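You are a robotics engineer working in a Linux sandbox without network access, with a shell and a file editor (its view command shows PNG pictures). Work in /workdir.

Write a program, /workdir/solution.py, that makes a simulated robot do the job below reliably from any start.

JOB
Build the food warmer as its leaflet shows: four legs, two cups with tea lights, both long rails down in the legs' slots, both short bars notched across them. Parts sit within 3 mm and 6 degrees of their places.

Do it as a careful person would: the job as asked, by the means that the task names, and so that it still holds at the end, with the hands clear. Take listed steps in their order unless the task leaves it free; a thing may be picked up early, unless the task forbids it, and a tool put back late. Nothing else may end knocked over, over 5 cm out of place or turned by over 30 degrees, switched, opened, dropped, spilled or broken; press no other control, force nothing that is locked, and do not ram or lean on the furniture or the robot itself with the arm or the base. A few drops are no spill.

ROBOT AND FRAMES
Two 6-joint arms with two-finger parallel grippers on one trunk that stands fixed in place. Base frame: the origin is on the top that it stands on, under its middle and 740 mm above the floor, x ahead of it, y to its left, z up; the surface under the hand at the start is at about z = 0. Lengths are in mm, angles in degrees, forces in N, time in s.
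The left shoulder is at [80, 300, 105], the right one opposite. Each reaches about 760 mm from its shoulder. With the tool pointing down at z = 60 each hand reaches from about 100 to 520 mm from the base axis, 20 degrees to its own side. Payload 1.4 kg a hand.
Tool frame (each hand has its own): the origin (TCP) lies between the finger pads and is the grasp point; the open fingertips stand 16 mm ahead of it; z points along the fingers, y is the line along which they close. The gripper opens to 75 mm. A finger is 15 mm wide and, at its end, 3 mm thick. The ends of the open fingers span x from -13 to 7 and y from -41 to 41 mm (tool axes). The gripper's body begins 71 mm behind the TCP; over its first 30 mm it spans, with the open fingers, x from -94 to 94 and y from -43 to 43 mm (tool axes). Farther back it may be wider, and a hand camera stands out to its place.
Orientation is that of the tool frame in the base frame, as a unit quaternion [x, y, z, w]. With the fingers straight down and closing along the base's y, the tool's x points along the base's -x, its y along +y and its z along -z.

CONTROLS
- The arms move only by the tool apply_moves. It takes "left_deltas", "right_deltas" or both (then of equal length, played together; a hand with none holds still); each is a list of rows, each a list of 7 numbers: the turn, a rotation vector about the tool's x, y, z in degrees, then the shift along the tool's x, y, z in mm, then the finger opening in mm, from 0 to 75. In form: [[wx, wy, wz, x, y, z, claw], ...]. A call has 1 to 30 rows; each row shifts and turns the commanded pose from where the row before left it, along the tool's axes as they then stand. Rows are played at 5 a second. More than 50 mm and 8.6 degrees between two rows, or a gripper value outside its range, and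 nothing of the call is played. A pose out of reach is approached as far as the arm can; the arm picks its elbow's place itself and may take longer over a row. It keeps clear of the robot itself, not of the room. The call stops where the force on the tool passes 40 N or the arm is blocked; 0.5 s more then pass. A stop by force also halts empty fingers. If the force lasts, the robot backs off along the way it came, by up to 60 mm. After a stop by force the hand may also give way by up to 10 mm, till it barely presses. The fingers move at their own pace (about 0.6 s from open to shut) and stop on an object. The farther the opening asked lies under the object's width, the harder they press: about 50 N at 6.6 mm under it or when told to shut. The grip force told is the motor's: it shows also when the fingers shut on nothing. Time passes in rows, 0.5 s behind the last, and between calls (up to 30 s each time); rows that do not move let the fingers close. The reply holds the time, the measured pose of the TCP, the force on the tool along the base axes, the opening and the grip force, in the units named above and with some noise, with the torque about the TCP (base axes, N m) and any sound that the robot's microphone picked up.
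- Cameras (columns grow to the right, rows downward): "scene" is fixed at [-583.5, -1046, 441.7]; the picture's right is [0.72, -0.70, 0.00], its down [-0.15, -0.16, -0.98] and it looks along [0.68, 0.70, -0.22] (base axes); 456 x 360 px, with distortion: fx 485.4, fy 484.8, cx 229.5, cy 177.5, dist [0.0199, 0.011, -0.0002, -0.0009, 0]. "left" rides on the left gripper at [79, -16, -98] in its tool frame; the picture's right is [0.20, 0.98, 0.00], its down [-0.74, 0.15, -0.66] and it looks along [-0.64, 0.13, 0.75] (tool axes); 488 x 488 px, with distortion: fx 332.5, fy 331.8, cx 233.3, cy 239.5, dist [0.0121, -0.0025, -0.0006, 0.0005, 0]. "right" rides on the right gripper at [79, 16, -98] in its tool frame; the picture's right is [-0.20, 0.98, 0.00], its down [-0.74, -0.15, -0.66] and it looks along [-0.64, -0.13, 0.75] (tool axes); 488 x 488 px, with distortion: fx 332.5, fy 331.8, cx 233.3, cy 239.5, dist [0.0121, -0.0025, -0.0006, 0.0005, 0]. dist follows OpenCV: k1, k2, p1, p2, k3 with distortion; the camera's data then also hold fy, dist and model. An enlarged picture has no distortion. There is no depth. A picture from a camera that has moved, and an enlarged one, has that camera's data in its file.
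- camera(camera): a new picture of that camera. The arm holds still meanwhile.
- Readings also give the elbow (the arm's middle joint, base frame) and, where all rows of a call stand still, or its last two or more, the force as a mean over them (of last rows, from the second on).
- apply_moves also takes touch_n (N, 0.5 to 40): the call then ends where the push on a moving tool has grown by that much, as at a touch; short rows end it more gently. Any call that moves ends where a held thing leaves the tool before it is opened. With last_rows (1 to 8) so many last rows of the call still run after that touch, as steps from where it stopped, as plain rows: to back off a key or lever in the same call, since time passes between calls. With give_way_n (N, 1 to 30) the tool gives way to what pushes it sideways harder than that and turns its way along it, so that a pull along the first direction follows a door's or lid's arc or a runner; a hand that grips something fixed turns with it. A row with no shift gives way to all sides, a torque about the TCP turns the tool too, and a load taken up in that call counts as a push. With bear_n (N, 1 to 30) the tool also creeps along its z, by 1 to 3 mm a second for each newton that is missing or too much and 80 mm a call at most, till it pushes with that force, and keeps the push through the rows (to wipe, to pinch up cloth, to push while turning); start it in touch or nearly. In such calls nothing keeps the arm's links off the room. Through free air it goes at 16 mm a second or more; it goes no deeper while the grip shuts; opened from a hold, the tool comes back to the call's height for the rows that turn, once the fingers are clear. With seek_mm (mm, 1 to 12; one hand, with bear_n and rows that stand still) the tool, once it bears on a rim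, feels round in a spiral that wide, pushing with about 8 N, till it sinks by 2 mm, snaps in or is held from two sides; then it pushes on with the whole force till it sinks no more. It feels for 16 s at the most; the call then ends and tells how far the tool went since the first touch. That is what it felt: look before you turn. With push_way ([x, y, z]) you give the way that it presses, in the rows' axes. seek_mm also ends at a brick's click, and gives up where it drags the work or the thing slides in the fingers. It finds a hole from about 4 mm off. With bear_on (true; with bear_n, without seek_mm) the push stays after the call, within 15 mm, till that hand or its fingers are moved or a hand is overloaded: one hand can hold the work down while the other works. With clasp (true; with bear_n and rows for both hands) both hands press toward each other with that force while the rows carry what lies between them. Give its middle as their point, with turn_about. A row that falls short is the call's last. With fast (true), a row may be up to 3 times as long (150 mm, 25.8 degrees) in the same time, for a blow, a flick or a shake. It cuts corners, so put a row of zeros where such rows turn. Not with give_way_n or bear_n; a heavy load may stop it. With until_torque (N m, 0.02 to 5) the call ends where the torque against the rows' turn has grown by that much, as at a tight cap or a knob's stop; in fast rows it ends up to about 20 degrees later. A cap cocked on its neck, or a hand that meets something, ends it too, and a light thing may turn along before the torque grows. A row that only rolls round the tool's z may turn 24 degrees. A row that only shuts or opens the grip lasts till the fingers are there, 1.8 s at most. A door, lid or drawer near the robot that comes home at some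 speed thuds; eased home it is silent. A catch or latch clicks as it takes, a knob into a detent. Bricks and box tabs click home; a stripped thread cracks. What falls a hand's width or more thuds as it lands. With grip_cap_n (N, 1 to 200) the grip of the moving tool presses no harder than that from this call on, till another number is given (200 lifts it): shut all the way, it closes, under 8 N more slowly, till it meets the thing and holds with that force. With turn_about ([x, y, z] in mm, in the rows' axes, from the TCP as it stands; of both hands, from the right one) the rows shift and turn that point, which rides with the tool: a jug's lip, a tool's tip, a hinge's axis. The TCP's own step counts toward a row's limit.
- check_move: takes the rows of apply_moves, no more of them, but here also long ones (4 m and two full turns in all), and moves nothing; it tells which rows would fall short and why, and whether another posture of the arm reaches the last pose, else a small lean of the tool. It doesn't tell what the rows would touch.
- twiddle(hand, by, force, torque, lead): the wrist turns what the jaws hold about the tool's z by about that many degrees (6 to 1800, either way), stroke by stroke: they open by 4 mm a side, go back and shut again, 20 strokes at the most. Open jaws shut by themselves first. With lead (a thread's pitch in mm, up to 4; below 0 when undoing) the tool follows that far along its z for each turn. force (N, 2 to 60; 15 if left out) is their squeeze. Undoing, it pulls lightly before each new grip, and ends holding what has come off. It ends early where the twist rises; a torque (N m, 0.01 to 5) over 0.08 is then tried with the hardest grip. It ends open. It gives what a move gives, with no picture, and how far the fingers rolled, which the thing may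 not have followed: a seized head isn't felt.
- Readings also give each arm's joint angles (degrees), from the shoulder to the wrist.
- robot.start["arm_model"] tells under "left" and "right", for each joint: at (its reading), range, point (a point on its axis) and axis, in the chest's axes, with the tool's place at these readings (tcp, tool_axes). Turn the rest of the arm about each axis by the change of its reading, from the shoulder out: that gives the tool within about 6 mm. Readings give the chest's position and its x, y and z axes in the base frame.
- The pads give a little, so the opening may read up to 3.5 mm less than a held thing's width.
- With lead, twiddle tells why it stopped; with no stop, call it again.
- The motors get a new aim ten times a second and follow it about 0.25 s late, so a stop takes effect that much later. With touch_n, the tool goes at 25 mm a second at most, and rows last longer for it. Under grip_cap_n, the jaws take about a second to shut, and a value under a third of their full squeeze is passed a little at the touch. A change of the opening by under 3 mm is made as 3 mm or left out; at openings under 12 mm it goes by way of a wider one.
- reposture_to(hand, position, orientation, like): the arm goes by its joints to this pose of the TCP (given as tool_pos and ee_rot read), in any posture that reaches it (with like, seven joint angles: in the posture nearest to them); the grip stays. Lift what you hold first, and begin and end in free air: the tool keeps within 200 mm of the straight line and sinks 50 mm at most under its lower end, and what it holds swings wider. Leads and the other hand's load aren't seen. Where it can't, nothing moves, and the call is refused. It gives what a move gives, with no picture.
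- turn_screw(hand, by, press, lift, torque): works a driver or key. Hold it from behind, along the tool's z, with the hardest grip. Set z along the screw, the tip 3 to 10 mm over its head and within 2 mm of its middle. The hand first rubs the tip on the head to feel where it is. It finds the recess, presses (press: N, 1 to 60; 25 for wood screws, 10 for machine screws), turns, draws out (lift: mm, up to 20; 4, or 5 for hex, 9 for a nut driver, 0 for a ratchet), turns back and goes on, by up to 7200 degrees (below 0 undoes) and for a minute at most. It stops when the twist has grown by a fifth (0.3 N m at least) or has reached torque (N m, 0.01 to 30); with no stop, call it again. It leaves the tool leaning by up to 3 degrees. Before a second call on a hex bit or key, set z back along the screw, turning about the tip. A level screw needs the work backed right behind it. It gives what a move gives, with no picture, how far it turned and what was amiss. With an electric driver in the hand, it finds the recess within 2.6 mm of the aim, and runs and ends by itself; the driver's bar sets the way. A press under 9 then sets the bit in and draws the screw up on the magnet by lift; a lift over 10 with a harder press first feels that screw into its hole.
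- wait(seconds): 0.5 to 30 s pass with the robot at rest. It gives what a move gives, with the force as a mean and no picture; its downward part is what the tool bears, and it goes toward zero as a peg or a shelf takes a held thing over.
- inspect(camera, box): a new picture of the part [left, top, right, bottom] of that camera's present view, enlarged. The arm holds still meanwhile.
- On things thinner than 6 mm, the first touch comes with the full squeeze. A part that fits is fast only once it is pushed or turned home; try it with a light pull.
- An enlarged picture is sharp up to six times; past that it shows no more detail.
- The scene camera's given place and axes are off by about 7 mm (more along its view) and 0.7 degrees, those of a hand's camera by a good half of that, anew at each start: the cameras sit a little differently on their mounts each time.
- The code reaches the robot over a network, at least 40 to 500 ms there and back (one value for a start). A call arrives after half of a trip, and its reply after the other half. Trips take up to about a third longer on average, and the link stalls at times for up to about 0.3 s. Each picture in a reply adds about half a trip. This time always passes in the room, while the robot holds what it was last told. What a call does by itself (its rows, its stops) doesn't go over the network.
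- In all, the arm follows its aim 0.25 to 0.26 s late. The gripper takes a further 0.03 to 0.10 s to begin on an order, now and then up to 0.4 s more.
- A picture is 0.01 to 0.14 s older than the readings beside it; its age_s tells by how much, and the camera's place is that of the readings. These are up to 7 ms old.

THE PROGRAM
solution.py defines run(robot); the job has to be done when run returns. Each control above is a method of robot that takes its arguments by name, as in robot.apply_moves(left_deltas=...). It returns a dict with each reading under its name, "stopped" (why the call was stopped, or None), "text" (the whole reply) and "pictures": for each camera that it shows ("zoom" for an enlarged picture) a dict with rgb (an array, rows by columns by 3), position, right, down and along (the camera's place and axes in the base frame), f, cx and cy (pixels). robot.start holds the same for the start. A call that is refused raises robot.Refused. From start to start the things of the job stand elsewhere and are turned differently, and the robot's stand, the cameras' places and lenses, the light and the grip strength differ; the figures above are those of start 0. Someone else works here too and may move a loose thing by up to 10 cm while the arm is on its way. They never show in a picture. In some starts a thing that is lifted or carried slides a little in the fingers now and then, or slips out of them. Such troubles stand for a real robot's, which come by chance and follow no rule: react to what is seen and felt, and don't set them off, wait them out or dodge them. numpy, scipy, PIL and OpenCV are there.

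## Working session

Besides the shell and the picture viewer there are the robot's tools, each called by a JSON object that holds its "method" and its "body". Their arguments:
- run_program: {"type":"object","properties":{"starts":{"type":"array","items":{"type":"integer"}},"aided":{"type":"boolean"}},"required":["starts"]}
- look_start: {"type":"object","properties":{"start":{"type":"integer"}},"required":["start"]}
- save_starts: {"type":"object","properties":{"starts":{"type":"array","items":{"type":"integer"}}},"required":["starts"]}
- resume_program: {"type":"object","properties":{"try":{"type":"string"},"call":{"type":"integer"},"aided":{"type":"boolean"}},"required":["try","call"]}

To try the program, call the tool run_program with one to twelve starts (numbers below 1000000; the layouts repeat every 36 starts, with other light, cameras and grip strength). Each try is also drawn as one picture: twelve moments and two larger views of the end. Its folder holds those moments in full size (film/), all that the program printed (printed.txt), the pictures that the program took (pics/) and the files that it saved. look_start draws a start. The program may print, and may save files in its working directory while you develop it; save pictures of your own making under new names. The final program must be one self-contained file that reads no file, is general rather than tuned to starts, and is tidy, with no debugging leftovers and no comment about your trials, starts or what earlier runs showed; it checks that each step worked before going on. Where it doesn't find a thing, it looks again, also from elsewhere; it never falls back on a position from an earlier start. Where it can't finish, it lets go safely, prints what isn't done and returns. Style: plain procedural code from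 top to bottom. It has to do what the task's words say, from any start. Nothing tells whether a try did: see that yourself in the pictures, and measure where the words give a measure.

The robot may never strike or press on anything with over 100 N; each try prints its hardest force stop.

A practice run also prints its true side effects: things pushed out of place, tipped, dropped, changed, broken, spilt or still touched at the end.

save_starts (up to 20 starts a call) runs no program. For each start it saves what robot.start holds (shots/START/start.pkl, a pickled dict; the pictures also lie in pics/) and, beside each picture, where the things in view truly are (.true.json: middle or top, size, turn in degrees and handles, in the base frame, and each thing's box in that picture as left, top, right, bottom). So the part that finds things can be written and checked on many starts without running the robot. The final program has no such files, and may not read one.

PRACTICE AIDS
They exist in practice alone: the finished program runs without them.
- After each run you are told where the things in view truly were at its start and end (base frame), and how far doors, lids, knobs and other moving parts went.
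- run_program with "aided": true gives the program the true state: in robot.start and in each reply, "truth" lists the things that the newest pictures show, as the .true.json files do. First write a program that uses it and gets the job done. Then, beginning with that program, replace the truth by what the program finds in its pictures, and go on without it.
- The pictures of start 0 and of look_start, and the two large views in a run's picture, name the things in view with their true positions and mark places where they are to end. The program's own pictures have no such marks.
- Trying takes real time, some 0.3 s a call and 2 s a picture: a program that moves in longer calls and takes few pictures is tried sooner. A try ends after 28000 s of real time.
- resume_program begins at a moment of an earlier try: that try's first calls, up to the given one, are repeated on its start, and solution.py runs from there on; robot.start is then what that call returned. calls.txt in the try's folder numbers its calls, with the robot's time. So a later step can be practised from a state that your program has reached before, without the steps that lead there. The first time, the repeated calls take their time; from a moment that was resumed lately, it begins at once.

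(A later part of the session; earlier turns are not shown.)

```bash
cd /workdir; cat src/g_plan.py src/h_move.py
```

```text
# ---------------------------------------------------------------- planning

# The leaflet's order, with each part's place on the base.
PLACES = ([("cup", shift(x, 0, 13)) for x in (40, -40)] + [("light", shift(x, 0, 18)) for x in (40, -40)]
          + [("leg", shift(x, y, 13)) for x, y in np.multiply(CORNERS, (90, 56))]
          + [("rail", shift(0, y, 82.5)) for y in (56, -56)] + [("bar", shift(x, 0, 82.5) @ turn(2, 90)) for x in (42, -42)])
PLACES_OF = {kind: [place for place, (other, _) in enumerate(PLACES) if other == kind] for kind, _ in PLACES}
# How far above its place a part meets each rim that it has to pass, and at what height it is let go.
GATES = dict(cup=(6.1,), light=(15,), leg=(22,), rail=(14, 4), bar=(24, 11.6))
LET_GO = dict(cup=0, light=3, leg=0, rail=0, bar=0)
# The points of a part at which another kind of part carries it.
BEARINGS = {("light", "cup"): [(0, 0, 0)], ("rail", "leg"): [(90, 0, 8), (-90, 0, 8)], ("bar", "rail"): [(56, 0, 12), (-56, 0, 12)]}
PAD, SPARE, SPOTS = np.array([-2, 0, 9]), 20, (-62, -24, -12, 0, 12, 24, 62)
SYMMETRY = {kind: turn(2, np.arange(0, 360, 15)) if SIZE[kind][3] else HALF_TURN for kind in GATES}


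def grasp(frame, tilt):
    """The tool's pose with its pads at a frame, closing along the frame's y and tilted about it from straight down."""
    return frame @ turn(1, -tilt) @ TOOL_DOWN @ shift(*-PAD)


def tip_grasp(frame, tilt):
    """The same, but with the lowest corner of the fingertips level with the frame."""
    tool = grasp(np.eye(4), tilt)
    return frame @ shift(0, 0, -at(tool, [(7, 0, 16), (-13, 0, 16), (-35, 0, -12)])[:, 2].min()) @ tool


def upright_grasps(kind):
    """The ways to hold a part from above: the tool's pose in its frame, and what speaks against it."""
    found = []
    if kind in ("cup", "light"):
        for tilt in range(-21, 50, 7):
            found.append((tip_grasp(shift(0, 0, 8 if kind == "cup" else 14), tilt), abs(tilt - 12) / 30))
    if kind == "leg":
        for z, yaw, tilt in itertools.product((56, 68), (0, 90), range(-20, 70, 8)):
            found.append((grasp(shift(0, 0, z) @ turn(2, yaw), tilt), abs(tilt - 14) / 30 + (z > 60)))
    if kind in ("rail", "bar"):
        for x, tilt in itertools.product(SPOTS, range(-35, 60, 7)):
            end_unseen = tilt < (SIZE[kind][0] + x - 50) / 2
            found.append((tip_grasp(shift(x, 0, 14), tilt), abs(tilt - 20) / 30 + abs(x + 18) / 30 + 2 * (abs(x) > 30) + 2 * end_unseen))
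    return [np.array(column) for column in zip(*found)]


GRASPS = {kind: upright_grasps(kind) for kind in GATES}


def extent(kind, direction):
    """How thick a part is along a direction of its own frame."""
    half_x, half_y, height, radius = SIZE[kind]
    return np.abs(direction) @ (2 * half_x, 2 * half_y, height) + 2 * radius * norm(direction[:2])


def makeshift_grasps(kind, pose):
    """The ways to pick up a part that has fallen over."""
    up, is_round = pose[2, :3], SIZE[kind][3] > 0
    upturned = is_round and up[2] < -0.7
    along = np.eye(3)[0 if upturned or kind in ("rail", "bar") else 2]
    up = unit(up - along * (up @ along))
    if upturned or not is_round:
        up = np.sign(up) * np.eye(3)[np.abs(up).argmax()]
    level = shift(0, 0, SIZE[kind][2] / 2)
    level[:3, :3] = np.c_[along, np.cross(up, along), up]
    depth = min(extent(kind, up) / 2, 8)
    spots = [0] if is_round else [x for x in SPOTS if abs(x) < extent(kind, along) / 2 - 9]
    found = [(tip_grasp(level @ spin @ shift(x, 0, -share * depth), tilt), abs(tilt - 7) / 30 + abs(x) / 25 + 4 * (1 - share))
             for spin, x, share, tilt in itertools.product(SYMMETRY[kind] if upturned else HALF_TURN, spots, (1, 0.3), range(-49, 50, 7))]
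    return [np.array(column) for column in zip(*found)]


def rested(kind, pose):
    """A measured pose with two likely errors taken out: a small roll about the part's length, and a part sunk into the table."""
    if not SIZE[kind][3] and 40 < tilt_of(pose) < 140:
        axis, centre = 2 if kind == "leg" else 0, shift(0, 0, SIZE[kind][2] / 2)
        roll = (np.degrees(np.arctan2(pose[2, (axis + 2) % 3], pose[2, (axis + 1) % 3])) + 45) % 90 - 45
        pose = pose @ centre @ turn(axis, roll * (abs(roll) < 10)) @ inv(centre)
    return shift(0, 0, max(-lowest(kind, pose), 0)) @ pose


def spare_for(pose):
    """How much wider than a part the fingers open. One that lies may have little room around it, and cannot topple."""
    return SPARE if tilt_of(pose) < 40 else 12


def obstacles(hand, apart_from=None):
    """All that an arm has to keep clear of."""
    base, other = base_pose(), OTHER[hand]
    resting = angles(other) if other in state["held"] else parked(other)
    blocks = [block(np.eye(4), 0, 0, 60, 48), block(turn(1, -14), 0, 0, 700, 30), block(shift(740, 0, 0), 50, 900, 900)]
    blocks += [block(shift(60, 300 * SIDE[arm], 0), 0, 0, 150, radius) for arm, radius in ((hand, 42), (other, 60))]
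    blocks += [block(shift(*point - (0, 0, 40)), 0, 0, 80, 45) for point in arm_balls(other, resting)[0]]
    blocks += [block(true_pose(other, resting) @ shift(0, 0, -170), 95, 55, 186), part_block("base", base)]
    blocks += [block(base @ shift(x, y, 0), 14, 14, 35) for x, y in np.multiply(CORNERS, (90, 56))]
    blocks += [part_block(part["kind"], pose_of(part)) for part in state["parts"]
               if part is not apart_from and part is not state["held"].get(hand)]
    return blocks + state["racks"] + state["fixtures"]


def loose(kind):
    return [part for part in of_kind(kind) if "place" not in part]


def pose_of(part):
    for hand, held in state["held"].items():
        if part is held:
            return true_pose(hand) @ part["in_hand"]
    return base_pose() @ part["on_base"] if "place" in part else part["pose"]


def posture_costs(hand, tools, lift, slack=0):
    """The joint angles for poses of the tool, and what speaks against them. They have to leave room for a lift."""
    joints = readings_for(hand, tools)
    room = np.minimum(joint_room(joints), joint_room(readings_for(hand, lift @ tools))) + slack
    costs = np.where(room > 1, (5 / room.clip(1)) ** 2 + (joints[:, 4] / 50) ** 2 + (joints[:, 5] / 110) ** 2, np.inf)
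    return joints, costs + (-35 - joints[:, 2]).clip(0) / 6


def reach_costs(hand, poses, grasps, opening, blocks, slack=0):
    """What speaks against each grasp of a part, and which of these poses of it suits that grasp best."""
    joints, costs = posture_costs(hand, (poses[:, None] @ grasps).reshape(-1, 4, 4), shift(0, 0, 30), slack)
    good = costs < np.inf
    if good.any():
        gaps, lows = clearance(hand, joints[good], hand_balls(hand, opening), blocks)
        body = lows[:, :BODY_BALLS].min(1)
        gaps = np.minimum(gaps, np.minimum(body - 6, lows.min(1) + 5)) + 1.5 * slack
        costs[good] += np.where(gaps > 2, 20 / gaps.clip(1) + (40 - body).clip(0) / 8, np.inf)
    costs = costs.reshape(len(poses), -1)
    return costs.min(0), poses[costs.argmin(0)]


def seat_of(place):
    """A place's pose on the base, moved along with the parts that carry it."""
    kind, seat = PLACES[place]
    spots, moves = [], []
    for part in on_warmer():
        nominal = PLACES[part["place"]][1]
        for spot in at(seat, BEARINGS.get((kind, part["kind"]), np.zeros((0, 3)))):
            if distance(spot, part_block(part["kind"], nominal)) < 5:
                spots.append(spot)
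                moves.append(at(part["on_base"] @ inv(nominal), spot) - spot)
    if not spots:
        return seat
    moves = np.array(moves) @ seat[:3, :3]
    spread = at(inv(seat), spots)[:, 0]
    return seat @ shift(*moves.mean(0)[:2], 0) @ turn(2, np.degrees(spread @ moves[:, 1] / (spread @ spread + 1)))


def place_costs(hand, part, place, grasps, slack=0):
    kind = part["kind"]
    poses = shift(0, 0, 1.6 * LET_GO[kind]) @ base_pose() @ seat_of(place) @ SYMMETRY[kind]
    costs, poses = reach_costs(hand, poses, grasps, extent(kind, grasps[0, :3, 1]) + 10, obstacles(hand, part), slack)
    return np.where(np.abs(grasps[:, 2, 1]) < 0.3, costs, np.inf), shift(0, 0, -1.6 * LET_GO[kind]) @ poses


def ball_gaps(first, first_sizes, second, second_sizes):
    """How near two sets of balls come to each other, for each of many positions."""
    return (norm(first[..., None, :] - second[..., None, :, :], axis=-1) - first_sizes[:, None] - second_sizes).min((-1, -2))


def hand_over_plan(giver, part, in_hand, wishes):
    """The cost of passing a part to the other hand in the air, the giver's joint angles and the taker's grasp.
    The wishes tell what speaks against each upright grasp for the taker."""
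    kind, taker, random = part["kind"], OTHER[giver], state["random"]
    grasps = (SYMMETRY[kind][:, None] @ GRASPS[kind][0]).reshape(-1, 4, 4)
    own, other = hand_balls(giver, extent(kind, in_hand[1, :3]) + 6), hand_balls(taker, extent(kind, grasps[0, :3, 1]) + SPARE)
    gaps = np.min([ball_gaps(at(in_hand @ shift(0, 0, up) @ grasps, other[:, :3]), other[:, 3], own[:, :3], own[:, 3])
                   for up in (0, 25)], 0)
    costs = np.where(gaps > 3, np.tile(wishes, len(SYMMETRY[kind])) + 30 / gaps.clip(1), np.inf)
    chosen = np.argsort(costs)[:40]
    poses = shift(*random.uniform((200, -90, 150), (430, 90, 320), (2000, 3)).T)
    poses[:, :3, :3] = Rotation.from_quat(random.normal(size=(2000, 4))).as_matrix()
    poses = poses[poses[:, 2, 2] > -0.2]
    giving, giver_costs = posture_costs(giver, poses @ inv(in_hand), np.eye(4))
    poses, giving, giver_costs = (values[giver_costs < 8] for values in (poses, giving, giver_costs))
    lifts = np.repeat(shift(*60 * poses[:, :3, 2].T), len(chosen), 0)
    taking, totals = posture_costs(taker, (poses[:, None] @ grasps[chosen]).reshape(-1, 4, 4), lifts)
    totals += (giver_costs[:, None] + costs[chosen]).ravel()
    fixed = [part_block(thing["kind"], pose_of(thing)) for thing in state["parts"] if thing is not part] + state["fixtures"]
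    for index in np.argsort(totals)[:min(60, (totals < np.inf).sum())]:
        arms = [(giver, giving[index // len(chosen)], own), (taker, taking[index], other)]
        links_apart = ball_gaps(*arm_balls(*arms[0][:2]), *arm_balls(*arms[1][:2]))
        clear = [clearance(hand, joints[None], balls, fixed) for hand, joints, balls in arms]
        if links_apart > 60 and all(gaps[0] > 30 and lows.min() > 70 for gaps, lows in clear):
            return totals[index], arms[0][1], grasps[chosen[index % len(chosen)]]
    return np.inf, None, None


def taker_wishes(hand, part, places):
    grasps, drawbacks = GRASPS[part["kind"]]
    return drawbacks + np.min([place_costs(hand, part, place, grasps)[0] for place in places], 0).clip(max=30)


def choose_job(places):
    """The part, hand, pose of the part and grasp that suit the most awkward of these places best, and that place.
    Where no hand can bring a part there by itself, the job is one that allows for a hand-over."""
    kind = PLACES[places[0]][0]
    jobs, detours = {place: [] for place in places}, []
    in_the_way = [part for part in loose(kind) if distance(middle(kind, part["pose"]), block(base_pose(), 112, 80, 150)) < 5]
    for part, hand in itertools.product(in_the_way or loose(kind), SIDE):
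        part["pose"] = rested(kind, part["pose"])
        upright = tilt_of(part["pose"]) < 40
        grasps, drawbacks = GRASPS[kind] if upright else makeshift_grasps(kind, part["pose"])
        costs, poses = reach_costs(hand, part["pose"] @ (SYMMETRY[kind] if upright else np.eye(4)[None]), grasps,
                                   extent(kind, grasps[0, :3, 1]) + spare_for(part["pose"]), obstacles(hand, part))
        costs += drawbacks + part.get("failures", 0) * state["random"].uniform(1, 3, len(costs))
        detours += [(costs[i], part, hand, poses[i], grasps[i], places[0]) for i in np.argsort(costs)[:40] if costs[i] < np.inf]
        for place in places:
            total = costs + place_costs(hand, part, place, grasps)[0]
            best = total.argmin()
            if total[best] < 30:
                jobs[place].append((total[best], part, hand, poses[best], grasps[best], place))
    best = [min(found, key=lambda job: job[0]) for found in jobs.values() if found]
    dbg.say("jobs", kind, [(job[2], job[5], round(job[0], 1)) for job in best])  #DBG
    if best:
        return max(best, key=lambda job: job[0])[1:]
    for cost, part, hand, pose, tool, place in sorted(detours, key=lambda job: job[0]):
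        cost += hand_over_plan(hand, part, inv(tool), taker_wishes(OTHER[hand], part, places))[0]
        best += [(cost, part, hand, pose, tool, place)] * int(cost < np.inf)
        if len(best) == 12:
            break
    dbg.say("detours", [(job[2], round(job[0], 1)) for job in best])  #DBG
    return min(best, key=lambda job: job[0])[1:] if best else None


def drag_plans(hand, part):
    """Ways to drag a part to where it can be gripped: the cost, hand, part, the tool's pose on the part, and the shift."""
    kind, pose, blocks = part["kind"], part["pose"], obstacles(hand, part)
    balls, ends = part_balls(kind, pose), np.concatenate([rim(length, 0, 16) for length in (35, 65, 100)])
    swept = balls[:, :3] + ends[:, None, None] * np.linspace(0, 1, 9)[:, None, None]
    gaps = np.min([distance(swept, other) - balls[:, 3] for other in blocks], 0).min(-1)
    centre = middle(kind, pose)[:2]
    top = shift(*centre, balls[norm(balls[:, :2] - centre, axis=1) < 18, 2:].sum(1).max())
    presses = np.array([tip_grasp(top @ turn(2, yaw), tilt) for yaw in range(0, 360, 30) for tilt in range(-14, 43, 14)])
    grasps, plans = GRASPS[kind][0] if tilt_of(pose) < 40 else makeshift_grasps(kind, pose)[0], []
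    for end in ends[gaps.min(1) > min(gaps[0, 0], 3) - 3]:
        way = shift(*end)
        costs = sum(reach_costs(hand, moved[None], presses, 0, blocks)[0] for moved in (np.eye(4), way))
        grip = min(reach_costs(either, (way @ pose)[None], grasps, extent(kind, grasps[0, :3, 1]) + 30,
                               obstacles(either, part))[0].min() for either in SIDE)
        if costs.min() + grip < np.inf:
            plans.append((costs.min() + grip + norm(end) / 20, hand, part, inv(pose) @ presses[costs.argmin()], way))
    return plans


# ---------------------------------------------------------------- moving

JOINT_SETS = np.array(list(itertools.product((0, 1), repeat=6)))[1:]
SCATTER = np.array([0.12, 0.2, 0.28, 0.2, 0.13, 0.15])


def between(hand, start, end, stride):
    """Joint angles from start to end, in rows of at most that length."""
    poses = forward(hand, np.linspace(start, end, 11))
    steps = untwist(inv(poses[:-1]) @ poses[1:])
    count = max(norm(steps[:, :3], axis=1).max() / stride, norm(steps[:, 3:], axis=1).max() / 8) * 10
    return list(np.linspace(start, end, int(count) + 2)[1:])


def play(hand, path, claw=None, rest=0, **options):
    """Leads an arm's aim through a list of joint angles and then rests for some rows."""
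    claw = state["claw"][hand] = state["claw"][hand] if claw is None else float(np.clip(claw, 0, 75))
    aims = [state["aim"][hand]]
    for joints in path:
        aims += between(hand, aims[-1], np.clip(joints, LOWEST, HIGHEST), 40)
    aims += aims[-1:] * rest
    poses = forward(hand, np.array(aims))
    rows = [[*step[3:], *step[:3], claw] for step in untwist(inv(poses[:-1]) @ poses[1:]).tolist()]
    for first in range(0, len(rows), 30):
        state["aim"][hand] = aims[min(first + 30, len(rows))]
        reply = note(state["robot"].apply_moves(**{hand + "_deltas": rows[first:first + 30]}, **options))
        if reply["stopped"] or "out of reach" in reply["text"] or np.abs(state["aim"][hand] - state["joints"][hand]).max() > 8:
            state["aim"][hand], state["sag"][hand] = state["joints"][hand], SAG
            state["adrift"].add(hand)
            raise RuntimeError(f"the {hand} arm did not get through: {reply['stopped'] or 'it fell short'}")


def sag_and_drag(hand, joints):
    """For each row of joint angles: how far the aim has to lie off to bear the weight, and how much more to overcome friction."""
    reach = np.mean([norm(frame[:, :2, 3] - (60, 300 * SIDE[hand]), axis=1) for frame in links(hand, joints)[:3]], 0)
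    strain = 1 + np.outer(reach / 350 - 0.73, np.eye(6)[1])
    load = LOAD_SAG[state["held"][hand]["kind"]] if hand in state["held"] else 0
    return (state["sag"][hand] + load) * strain, state["drag"][hand] * strain


def lead(hand, path, free=True, rest=2, **options):
    """Takes the joints through these angles. The aim runs ahead of each moving joint by what its friction takes,
    and in free air that amount is learnt from where the joint comes to rest."""
    start, path = state["joints"][hand], np.r_[[angles(hand)], path]
    sag, drag = sag_and_drag(hand, path)
    moving, ways = np.ptp(path, axis=0) > 0.04, np.sign(np.diff(path, axis=0))
    resting = start + sag[0] + np.clip(state["aim"][hand] - start - sag[0], -0.6 * drag[0], 0.6 * drag[0])
    aims = np.r_[[start + sag[0] + 0.8 * ways[0] * drag[0]], path[1:] + sag[1:] + ways * (drag[1:] + BACKLASH)]
    play(hand, np.where(moving, aims, resting), rest=rest, **options)
    dbg.led(hand, path, moving, ways[-1], free)  #DBG
    if free:
        stuck = np.abs(state["joints"][hand] - start) < 0.3 * np.abs(path[-1] - path[0])
        miss = (state["aim"][hand] - state["joints"][hand] - sag[-1] - ways[-1] * (drag[-1] - 0.2 * stuck)) * moving
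        state["sag"][hand] = np.clip(state["sag"][hand] + 0.3 * miss.clip(-1, 1), SAG - 2, SAG + 2)
        state["drag"][hand] = np.clip(state["drag"][hand] + 0.1 * miss * ways[-1], 0.6 * DRAG, 1.5 * DRAG)


def glide(hand, target, stride=10, **options):
    """Moves the tool straight to a pose."""
    start = true_pose(hand)
    step = untwist(inv(start) @ target)
    path = readings_for(hand, start @ twist(np.linspace(0, 1, int(norm(step[:3]) / stride) + 2)[:, None] * step))
    lead(hand, path[1:], **options)


def slopes_of(hand, joints, carried):
    """How a frame that the tool carries moves in its own axes for one degree of each joint."""
    poses = true_pose(hand, joints + np.r_[np.zeros((1, 6)), 0.1 * np.eye(6)]) @ carried
    return untwist(inv(poses[0]) @ poses[1:]).T / 0.1


def settle(hand, goal, weights, tries=16):
    """Brings the joints so near to a goal that the weighted error is about one, unless something is in the way. Each joint
    that moves adds some scatter, so each step takes the set of joints that promises most, or all where none promises much."""
    square, sag = weights.T @ weights, state["sag"][hand]
    for tried in range(tries):
        error = weights @ (goal - angles(hand))
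        if norm(error) < 1 + 0.5 * tried / tries:
            break
        steps = np.array([np.linalg.solve(square * np.outer(used, used) + 0.02 * np.eye(6), used * (error @ weights))
                          for used in JOINT_SETS])
        costs = norm(error - steps @ weights.T, axis=1) ** 2 + (JOINT_SETS * SCATTER ** 2 + 0.02 * steps ** 2) @ np.diag(square)
        in_vain = costs.min() > max(0.75 * error @ error, 1.7) and tried < tries / 2
        lead(hand, [angles(hand) + steps[-1 if in_vain else costs.argmin()]])
        if np.abs(state["sag"][hand] - sag).max() > 1:
            state["sag"][hand] = sag
            dbg.say("BLOCKED", hand)  #DBG
            break
    dbg.say("settle", tried, weights @ (goal - angles(hand)))  #DBG


def load_balls(hand, opening):
    """Balls that fill a hand and what it holds."""
    balls = hand_balls(hand, opening)
    if hand in state["held"]:
        part = state["held"][hand]
        balls = np.r_[balls, part_balls(part["kind"], part["in_hand"])]
    return balls


def travel(hand, goal, claw=None):
    """Takes an arm up, across and down to these joint angles, by the lowest way that is well clear of everything."""
    balls, blocks = load_balls(hand, max(state["opening"][hand], claw or 0)), obstacles(hand)
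    ladders, heights = [raised(hand, joints, np.arange(0, 300, 15)) for joints in (angles(hand), goal)], []
    for ladder in ladders:
        gaps, lows = clearance(hand, ladder, balls, blocks)
        heights.append(lows.min(1)[np.minimum.accumulate(gaps) > min(gaps[0], 10) - 15])
    routes = []
    for fold, level in itertools.product((False, True), range(45, 260, 25)):
        up, down = (ladder[:np.argmax(height >= min(level, height.max())) + 1] for ladder, height in zip(ladders, heights))
        corners = [up[-1]] + [np.r_[end[-1][0], parked(hand)[1:]] for end in (up, down) if fold] + [down[-1]]
        gaps, lows = clearance(hand, np.concatenate([np.linspace(a, b, 16) for a, b in zip(corners, corners[1:])]), balls, blocks)
        routes.append((min(gaps.min(), lows.min(), 30), up[1:], corners[1:], down[-2::-1]))
        if routes[-1][0] == 30:
            break
    gap, up, across, down = max(routes, key=lambda route: route[0])
    dbg.say("travel", hand, "gap", gap, len(up), len(across), len(down), goal)  #DBG
    if len(up):
        lead(hand, up, free=False, rest=0)
    lead(hand, across, free=False, claw=claw)
    if len(down):
        lead(hand, down)


def parked(hand):
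    return mirrored(hand, (60, *FOLDED))


def park(hand):
    if hand in state["adrift"] or np.abs(angles(hand) - parked(hand)).max() > 5:
        travel(hand, parked(hand))
        anchor(hand)


def anchor(hand):
    """Ties the aim of a parked arm to the robot's own, since rows only ever tell changes."""
    pose = forward(hand, parked(hand))
    state["adrift"].discard(hand)
    try:
        note(state["robot"].reposture_to(hand=hand, position=pose[:3, 3].tolist(),
                                         orientation=Rotation.from_matrix(pose[:3, :3]).as_quat().tolist()))
        state["aim"][hand], state["sag"][hand] = parked(hand), SAG
    except state["robot"].Refused:
        play(hand, [parked(hand)])


def viewpoints(hand, target, near, far, count, floor=40, across=None):
    """Up to so many different postures from which a hand's camera sees a point from about so far:
    from above, or at a slant across a given direction."""
    tilt, lean, roll, reach = state["random"].uniform((-15, -45, -130, near), (60, 45, 130, far), (4000, 4)).T
    swing = np.degrees(np.arctan2(target[1] - 300 * SIDE[hand], target[0] - 60))
    turns = turn(2, swing) @ turn(1, -tilt) @ turn(0, lean) @ turn(2, roll) @ TOOL_DOWN
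    sights = at(turns @ state["mount"][hand], reach[:, None, None] * unit(np.array([0, -0.35, 1])))[:, 0]
    joints = readings_for(hand, shift(*(target - sights).T) @ turns)
    rays = unit(sights - (turns @ state["mount"][hand])[:, :3, 3])
    slant = np.degrees(np.arccos(-rays[:, 2]))
    costs = (reach - near) / 100 + ((slant / 45) ** 2 if across is None else (slant / 15 - 3) ** 2 + 12 * (rays @ across) ** 2)
    good = (joint_room(joints) > 5) & (slant < 60)
    good &= np.cumsum(good) < 600
    if good.any():
        gaps, lows = clearance(hand, joints[good], load_balls(hand, 75), obstacles(hand))
        good[good] = (gaps > 35) & (lows.min(1) > floor)
    joints, costs, chosen = joints[good], costs[good], []
    while len(chosen) < min(count, len(joints)):
        apart = np.min([norm(joints - other, axis=1) for other in chosen] + [np.full(len(joints), 120)], axis=0)
        chosen.append(joints[np.argmax(apart / 30 - costs)])
    return chosen
```

```bash
cd /workdir; cat src/i_look.py src/e_room.py
```

```text
# ---------------------------------------------------------------- looking

FOLDED, STRETCHED = (-36, 8, 81, -24, -108), (-12, -18, 76, -36, -108)
SWEEP = [(swing, *STRETCHED) for swing in (-25, 5, 35, 65, 95)] + [(swing, *FOLDED) for swing in (125, 90, 55, 20, -15, -48)]
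# Poses in which a part may be taken for what it seemed to be.
ALIKE = {kind: [np.eye(4), shift(0, 0, SIZE[kind][2]) @ turn(0, 180)] for kind in GATES}
ALIKE["leg"] += [pose @ turn(2, 90) for pose in ALIKE["leg"]]
# The share of its edges by which a part is known.
ENOUGH = dict(cup=0.42, light=0.3, leg=0.4, rail=0.42, bar=0.42)


def mirrored(hand, joints):
    return np.array(joints, float) * (1 if hand == "left" else np.array([-1, 1, 1, 1, -1, -1]))


def rise(hand):
    """Lifts a hand straight up out of unknown surroundings, and parks it."""
    play(hand, raised(hand, angles(hand), np.arange(20, max(290 - true_pose(hand)[2, 3], 21), 30)))
    play(hand, [parked(hand)])
    anchor(hand)


def sweep(hand, openings):
    """Pictures from high above of all that lies around an arm. The fingers hide other spots as their opening changes."""
    park(hand)
    views = []
    for posture, claw in zip(SWEEP, itertools.cycle(openings)):
        play(hand, [mirrored(hand, posture)], None if hand in state["held"] else claw, rest=3)
        views.append(photo(hand))
    play(hand, [parked(hand)])
    return views


def on_warmer():
    return [part for part in state["parts"] if "place" in part]


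def warmer_shape(apart_from=None):
    """The shape of the base with all that sits in it."""
    edges, solids = [SHAPES["base"][0]], list(SHAPES["base"][1])
    for part in on_warmer():
        if part is not apart_from:
            own, pose = SHAPES[part["kind"]][0], part["on_base"]
            edges.append(np.c_[at(pose, own[:, :3]), at(pose, own[:, 3:6]), own[:, 6], own[:, 7:] @ pose[:3, :3].T])
            solids += placed(SHAPES[part["kind"]][1], pose)
    return np.concatenate(edges), solids


def solids_near(point, apart_from=None):
    """The solids of base, parts and holding fingers that may hide something at this point."""
    near = [(part["kind"], pose_of(part)) for part in state["parts"] if part is not apart_from] + [("base", base_pose())]
    solids = [solid for kind, pose in near if distance(point, part_block(kind, pose)) < 130 for solid in placed(SHAPES[kind][1], pose)]
    return solids + [solid for hand in state["held"] for solid in placed(finger_shape(state["opening"][hand])[1], true_pose(hand))]


def see_base(views, others=(), apart_from=None):
    """Where the base lies as judged from the arm's present posture, or None. The calibration learns from it."""
    fits = []
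    for widening in (1, 9):
        fits.append(fit(views, warmer_shape(apart_from), [base_pose()], widening * base_doubt(views[0]), others))
        if fits[0][2] > 0.55:
            break
    seen, covariance, share = max(fits, key=lambda result: result[2])
    if share < 0.35:
        return None
    in_camera = inv(views[0]["pose"]) @ seen
    learn_from_base(views[0], seen, covariance)
    return [locate_view(view) for view in views][0]["pose"] @ in_camera


def find_base(views):
    """Looks for the base anywhere in these views, and tells whether it was found."""
    before = state["errors"][36:].copy(), state["doubts"].copy()
    for _, patch in patches(from_above(views, (DARK, GREY), (13,)), 112, 80)[:4]:
        state["errors"][36:] = *patch[:2, 3], before[0][2] + (yaw_of(patch) - before[0][2] + 90) % 180 - 90
        state["doubts"][36:], state["doubts"][:, 36:] = 0, 0
        state["doubts"][36:, 36:] = np.diag([15, 15, 4]) ** 2
        if any(see_base([view]) is not None for view in best_views(views, "base", base_pose())[:3]):
            return True
    state["errors"][36:], state["doubts"] = before
    return False


def look_from(hand, postures):
    views = []
    for joints in postures:
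        travel(hand, joints)
        views.append(photo(hand))
    return views


def calibrate(hand, views):
    """Learns an arm's errors from the base, seen in the given views and from further postures."""
    for view in best_views(views, "base", base_pose())[:4]:
        see_base([locate_view(view)])
    target = base_pose()[:3, 3]
    for joints in viewpoints(hand, target, 240, 480, 6, floor=150) or viewpoints(hand, target, 480, 700, 4, floor=150):
        views += look_from(hand, [joints])
        see_base(views[-1:])
    park(hand)


def survey():
    """Calibrates both arms and finds the base, the parts and what else stands around."""
    for hand in SIDE:
        rise(hand)
    views = {hand: sweep(hand, (75, 75, 10)) for hand in SIDE}
    for hand in SIDE:
        calibrate_mount(hand, [view for view in views[hand] if view["opening"] > 70])
        views[hand] = [locate_view(view) for view in views[hand]]
    if not any(find_base(views[hand] or sweep(hand, (10, 75))) for hand in SIDE):
        raise RuntimeError("the base was not found")
    state["fixtures"] = leaflet_blocks(views["left"] + views["right"])
    for hand in SIDE:
        calibrate(hand, views[hand])
    views = [locate_view(view) for hand in SIDE for view in views[hand]]
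    for kind in GATES:
        find(kind, views, strays=False)
    dbg.parts()  #DBG
    state["racks"] = [block(shift(*part["pose"][:2, 3], 0) @ turn(2, yaw_of(part["pose"])), 24, 24, 28) for part in loose("leg")
                      if tilt_of(part["pose"]) < 20]
    edge_y = min(at(part["pose"], [(x * SIZE[part["kind"]][0], 0, 0) for x in (1, -1)])[:, 1].min() for part in state["parts"]) - 65
    state["fixtures"] = leaflet_blocks(views) + [block(shift(500, edge_y - 300, 0), 170, 300, 215),
                                                 block(shift(300, edge_y - 300, 0), 100, 300, 80)]
    dbg.keep(views)  #DBG


def seen_points(view, kind, pose):
    return at(pose, edge_points(view, SHAPES[kind], pose, view["gripper"], 4)[0])


def look_at(hand, kind, pose):
    """A picture, and an enlarged one of the part at this pose and of what lies just under it."""
    view = photo(hand)
    points = seen_points(view, kind, pose)
    return [view] + ([close_up(view, np.r_[points, points - (0, 0, 10)], 16)] if len(points) else [])


def sight(hand, part, spread):
    """Measures a loose part that should be in sight, within about so many mm of where it was."""
    kind, pose = part["kind"], part["pose"]
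    others = solids_near(middle(kind, pose), part)
    view = photo(hand)
    yaw = 0.1 if SIZE[kind][3] else spread * min(30 / SIZE[kind][0], 1)
    centre = shift(*middle(kind, pose) - pose[:3, 3]) @ pose
    frame = inv(pose) @ shift(*centre[:3, 3])
    pose, _, share = fit([view], SHAPES[kind], [pose], doubt((spread, spread, spread / 2, 1.5, 1.5, yaw), frame), others)
    points = seen_points(view, kind, pose)
    if len(points):
        views = [view, close_up(view, points)]
        covariance = doubt((1.5, 1.5, 2, 1.5, 1.5, min(yaw, 3)), frame)
        pose, _, share = fit(views, SHAPES[kind], pose @ np.array(ALIKE[kind]), covariance, others)
    dbg.say("sight", share, dbg.off(kind, pose))  #DBG
    if share < ENOUGH[kind]:
        if not state["held"]:
            forget(part)
        raise RuntimeError(f"a {kind} is no longer where it was")
    part["pose"] = pose


def forget(part):
    """Drops a loose part from the list, and remembers where to look for it."""
    state["last_seen"][part["kind"]] = middle(part["kind"], part["pose"])
    state["given_up"].append((part["kind"], middle(part["kind"], part["pose"])))
    state["parts"] = [other for other in state["parts"] if other is not part]


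def see_held(hand, views):
    """Measures how the part lies in the hand. It can only have slid and turned between the pads."""
    part = state["held"][hand]
    kind, tool = part["kind"], views[0]["tool"]
    views = [dict(view, pose=views[0]["pose"], gripper=views[0]["gripper"]) for view in views]
    pads, gripped = tool @ shift(*PAD), shift(*-PAD) @ inv(part["grasp"])
    x, _, z, _, angle, _ = untwist(shift(*-PAD - part["bias"]) @ part["in_hand"] @ inv(gripped))
    slid, others = shift(x, 0, z) @ turn(1, angle) @ gripped, solids_near(tool[:3, 3], part)
    pose, _, share = fit(views, SHAPES[kind], [pads @ slid], doubt((1.5, 0.4, 1.5, 0.6, 2, 0.6), inv(slid)), others)
    if share < 0.64:
        down = -pads[2, :3] * (1, 0, 1)
        guesses = [pads @ shift(*way * down) @ turn(1, angle) @ slid for way in (0, 12, 24) for angle in (0, -18, 18)]
        pose, _, share = fit(views, SHAPES[kind], [pose] + guesses, doubt((5, 0.4, 5, 0.6, 8, 0.6), inv(slid)), others)
        dbg.say("SLID", kind, share, untwist(inv(pads) @ pose @ inv(gripped)))  #DBG
    if share < 0.5:
        raise RuntimeError(f"the {kind} has moved in the hand")
    part["in_hand"] = shift(*part["bias"]) @ inv(tool) @ pose


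def measure(hand):
    """Measures the held part, and gives the pose of the base under it."""
    part = state["held"][hand]
    views = look_at(hand, part["kind"], pose_of(part))
    see_held(hand, views)
    base = see_base(views, placed(SHAPES[part["kind"]][1], pose_of(part)))
    if base is None:
        state["last_seen"]["base"] = base_pose()[:3, 3]
        raise RuntimeError("the base is no longer where it was")
    return base


def look_for(kind):
    """Looks for a thing around where it was last seen, and then everywhere."""
    spot = state["last_seen"].pop(kind, base_pose()[:3, 3]) * (1, 1, 0)
    views = []
    for hand, everywhere in itertools.product(sorted(SIDE, key=lambda hand: -SIDE[hand] * spot[1]), (False, True)):
        park(OTHER[hand])
        views += sweep(hand, (10, 75, 75)) if everywhere else look_from(hand, viewpoints(hand, spot, 240, 450, 4, floor=150))
        dbg.looked(kind, views)  #DBG
        if kind == "base" and views and find_base(views):
            return
        if kind != "base":
            find(kind, [locate_view(view) for view in views], strays=True)
            dbg.parts()  #DBG
            if not missing(kind):
                return


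# ---------------------------------------------------------------- keeping clear

SIZE = dict(base=(112, 80, 13, 0), cup=(0, 0, 20, 23.5), light=(0, 0, 24, 19), leg=(9, 9, 88, 0),
            rail=(112, 3, 24, 0), bar=(80, 3, 24, 0))
BODY_BALLS = 37


def block(pose, half_x, half_y, height, radius=0):
    """An obstacle that stands on a pose: a box, grown sideways by a radius."""
    return inv(pose @ shift(0, 0, height / 2)), np.array([half_x, half_y, height / 2]), radius


def part_block(kind, pose):
    return block(pose, *SIZE[kind])


def distance(points, obstacle):
    frame, half, radius = obstacle
    x, y, z = np.moveaxis(np.maximum(np.abs(at(frame, points)) - half, 0), -1, 0)
    return np.hypot(np.maximum(np.hypot(x, y) - radius, 0), z)


def hand_balls(hand, opening):
    """Balls (x, y, z, radius) that fill the fingers, the gripper and its camera, in the tool frame."""
    balls = [(x, y, -71, 10) for x in np.linspace(-86, 0, 6) for y in np.linspace(-34, 34, 5)]
    balls += [(-44, 0, z, 32) for z in (-100, -130, -160)] + [(x, -8 * SIDE[hand], -118, 12) for x in (10, 30, 50)]
    balls.append((86, -16 * SIDE[hand], -112, 26))
    for z, back, radius in ((14.5, -13, 1.5), (9, -18, 2), (3, -23, 2.7), (-4, -29, 3.5), (-12, -35, 4.7), (-22, -46, 6.5),
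                            (-34, -60, 9), (-50, -94, 11.5)):
        for x in np.linspace(back + radius, 7.5 - radius, 6):
            balls += [(x, s * (opening / 2 + radius), z, radius) for s in (1, -1)]
    return np.array(balls)


def part_balls(kind, pose):
    half_x, half_y, height, radius = SIZE[kind]
    flat = rim(radius - 8, 0, 8)[:, :2] if radius else [(x, 0) for x in np.linspace(half_y - half_x, half_x - half_y, half_x // 4)]
    size = 8 if radius else half_y
    points = [(x, y, z) for x, y in flat for z in np.linspace(size, height - size, height // 10)]
    return np.c_[at(pose, points), np.full(len(points), size)]


def arm_balls(hand, joints):
    """Balls along an arm's links, from the middle of the upper arm to the wrist, for each row of joint angles."""
    elbow, wrist, root, _ = links(hand, joints)
    points = np.concatenate([at(elbow, [(0, 0, -100), (0, 0, -50), (0, 0, 0)]),
                             at(elbow, [(x, 0, 60) for x in (50, 100, 150, 200, 245)]),
                             at(root, [(-40, 0, 30), (0, 0, 0), (0, 0, 55)])], -2)
    return points, np.full(points.shape[-2], 42)


def clearance(hand, joints, balls, obstacles):
    """For each row of joint readings: how far arm and balls stay from the obstacles, and how low each ball gets."""
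    foot, offsets, _ = arm_errors(hand)
    arm, sizes = arm_balls(hand, joints + offsets)
    points = np.concatenate([at(true_pose(hand, joints), balls[:, :3]), at(foot, arm)], 1)
    sizes = np.r_[balls[:, 3], sizes]
    gaps = np.full(len(joints), 100.0)
    middle = points[:, :len(balls)].mean(1)
    reach = (norm(points[0, :len(balls)] - middle[0], axis=1) + balls[:, 3]).max()
    for obstacle in obstacles:
        gaps = np.minimum(gaps, (distance(points[:, len(balls):], obstacle) - sizes[len(balls):]).min(1))
        near = distance(middle, obstacle) < reach + 30
        gaps[near] = np.minimum(gaps[near], (distance(points[near], obstacle) - sizes).min(1))
    return gaps, (points[..., 2] - sizes)[:, :len(balls)]


def raised(hand, joints, heights):
    """The joint angles with the tool higher by each of these heights, leaning outward where the wrist needs it."""
    poses = shift(0, 0, np.asarray(heights, float)) @ forward(hand, joints)
    for _ in range(5):
        angles = inverse(hand, poses)
        lean = 0.45 * np.maximum(angles[:, 3] - max(HIGHEST[3] - 3, joints[3]), 0)
        poses[:, :3, :3] = (turn(2, angles[:, 0]) @ turn(1, -lean) @ turn(2, -angles[:, 0]) @ poses)[:, :3, :3]
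    return inverse(hand, poses).clip(LOWEST, HIGHEST)
```

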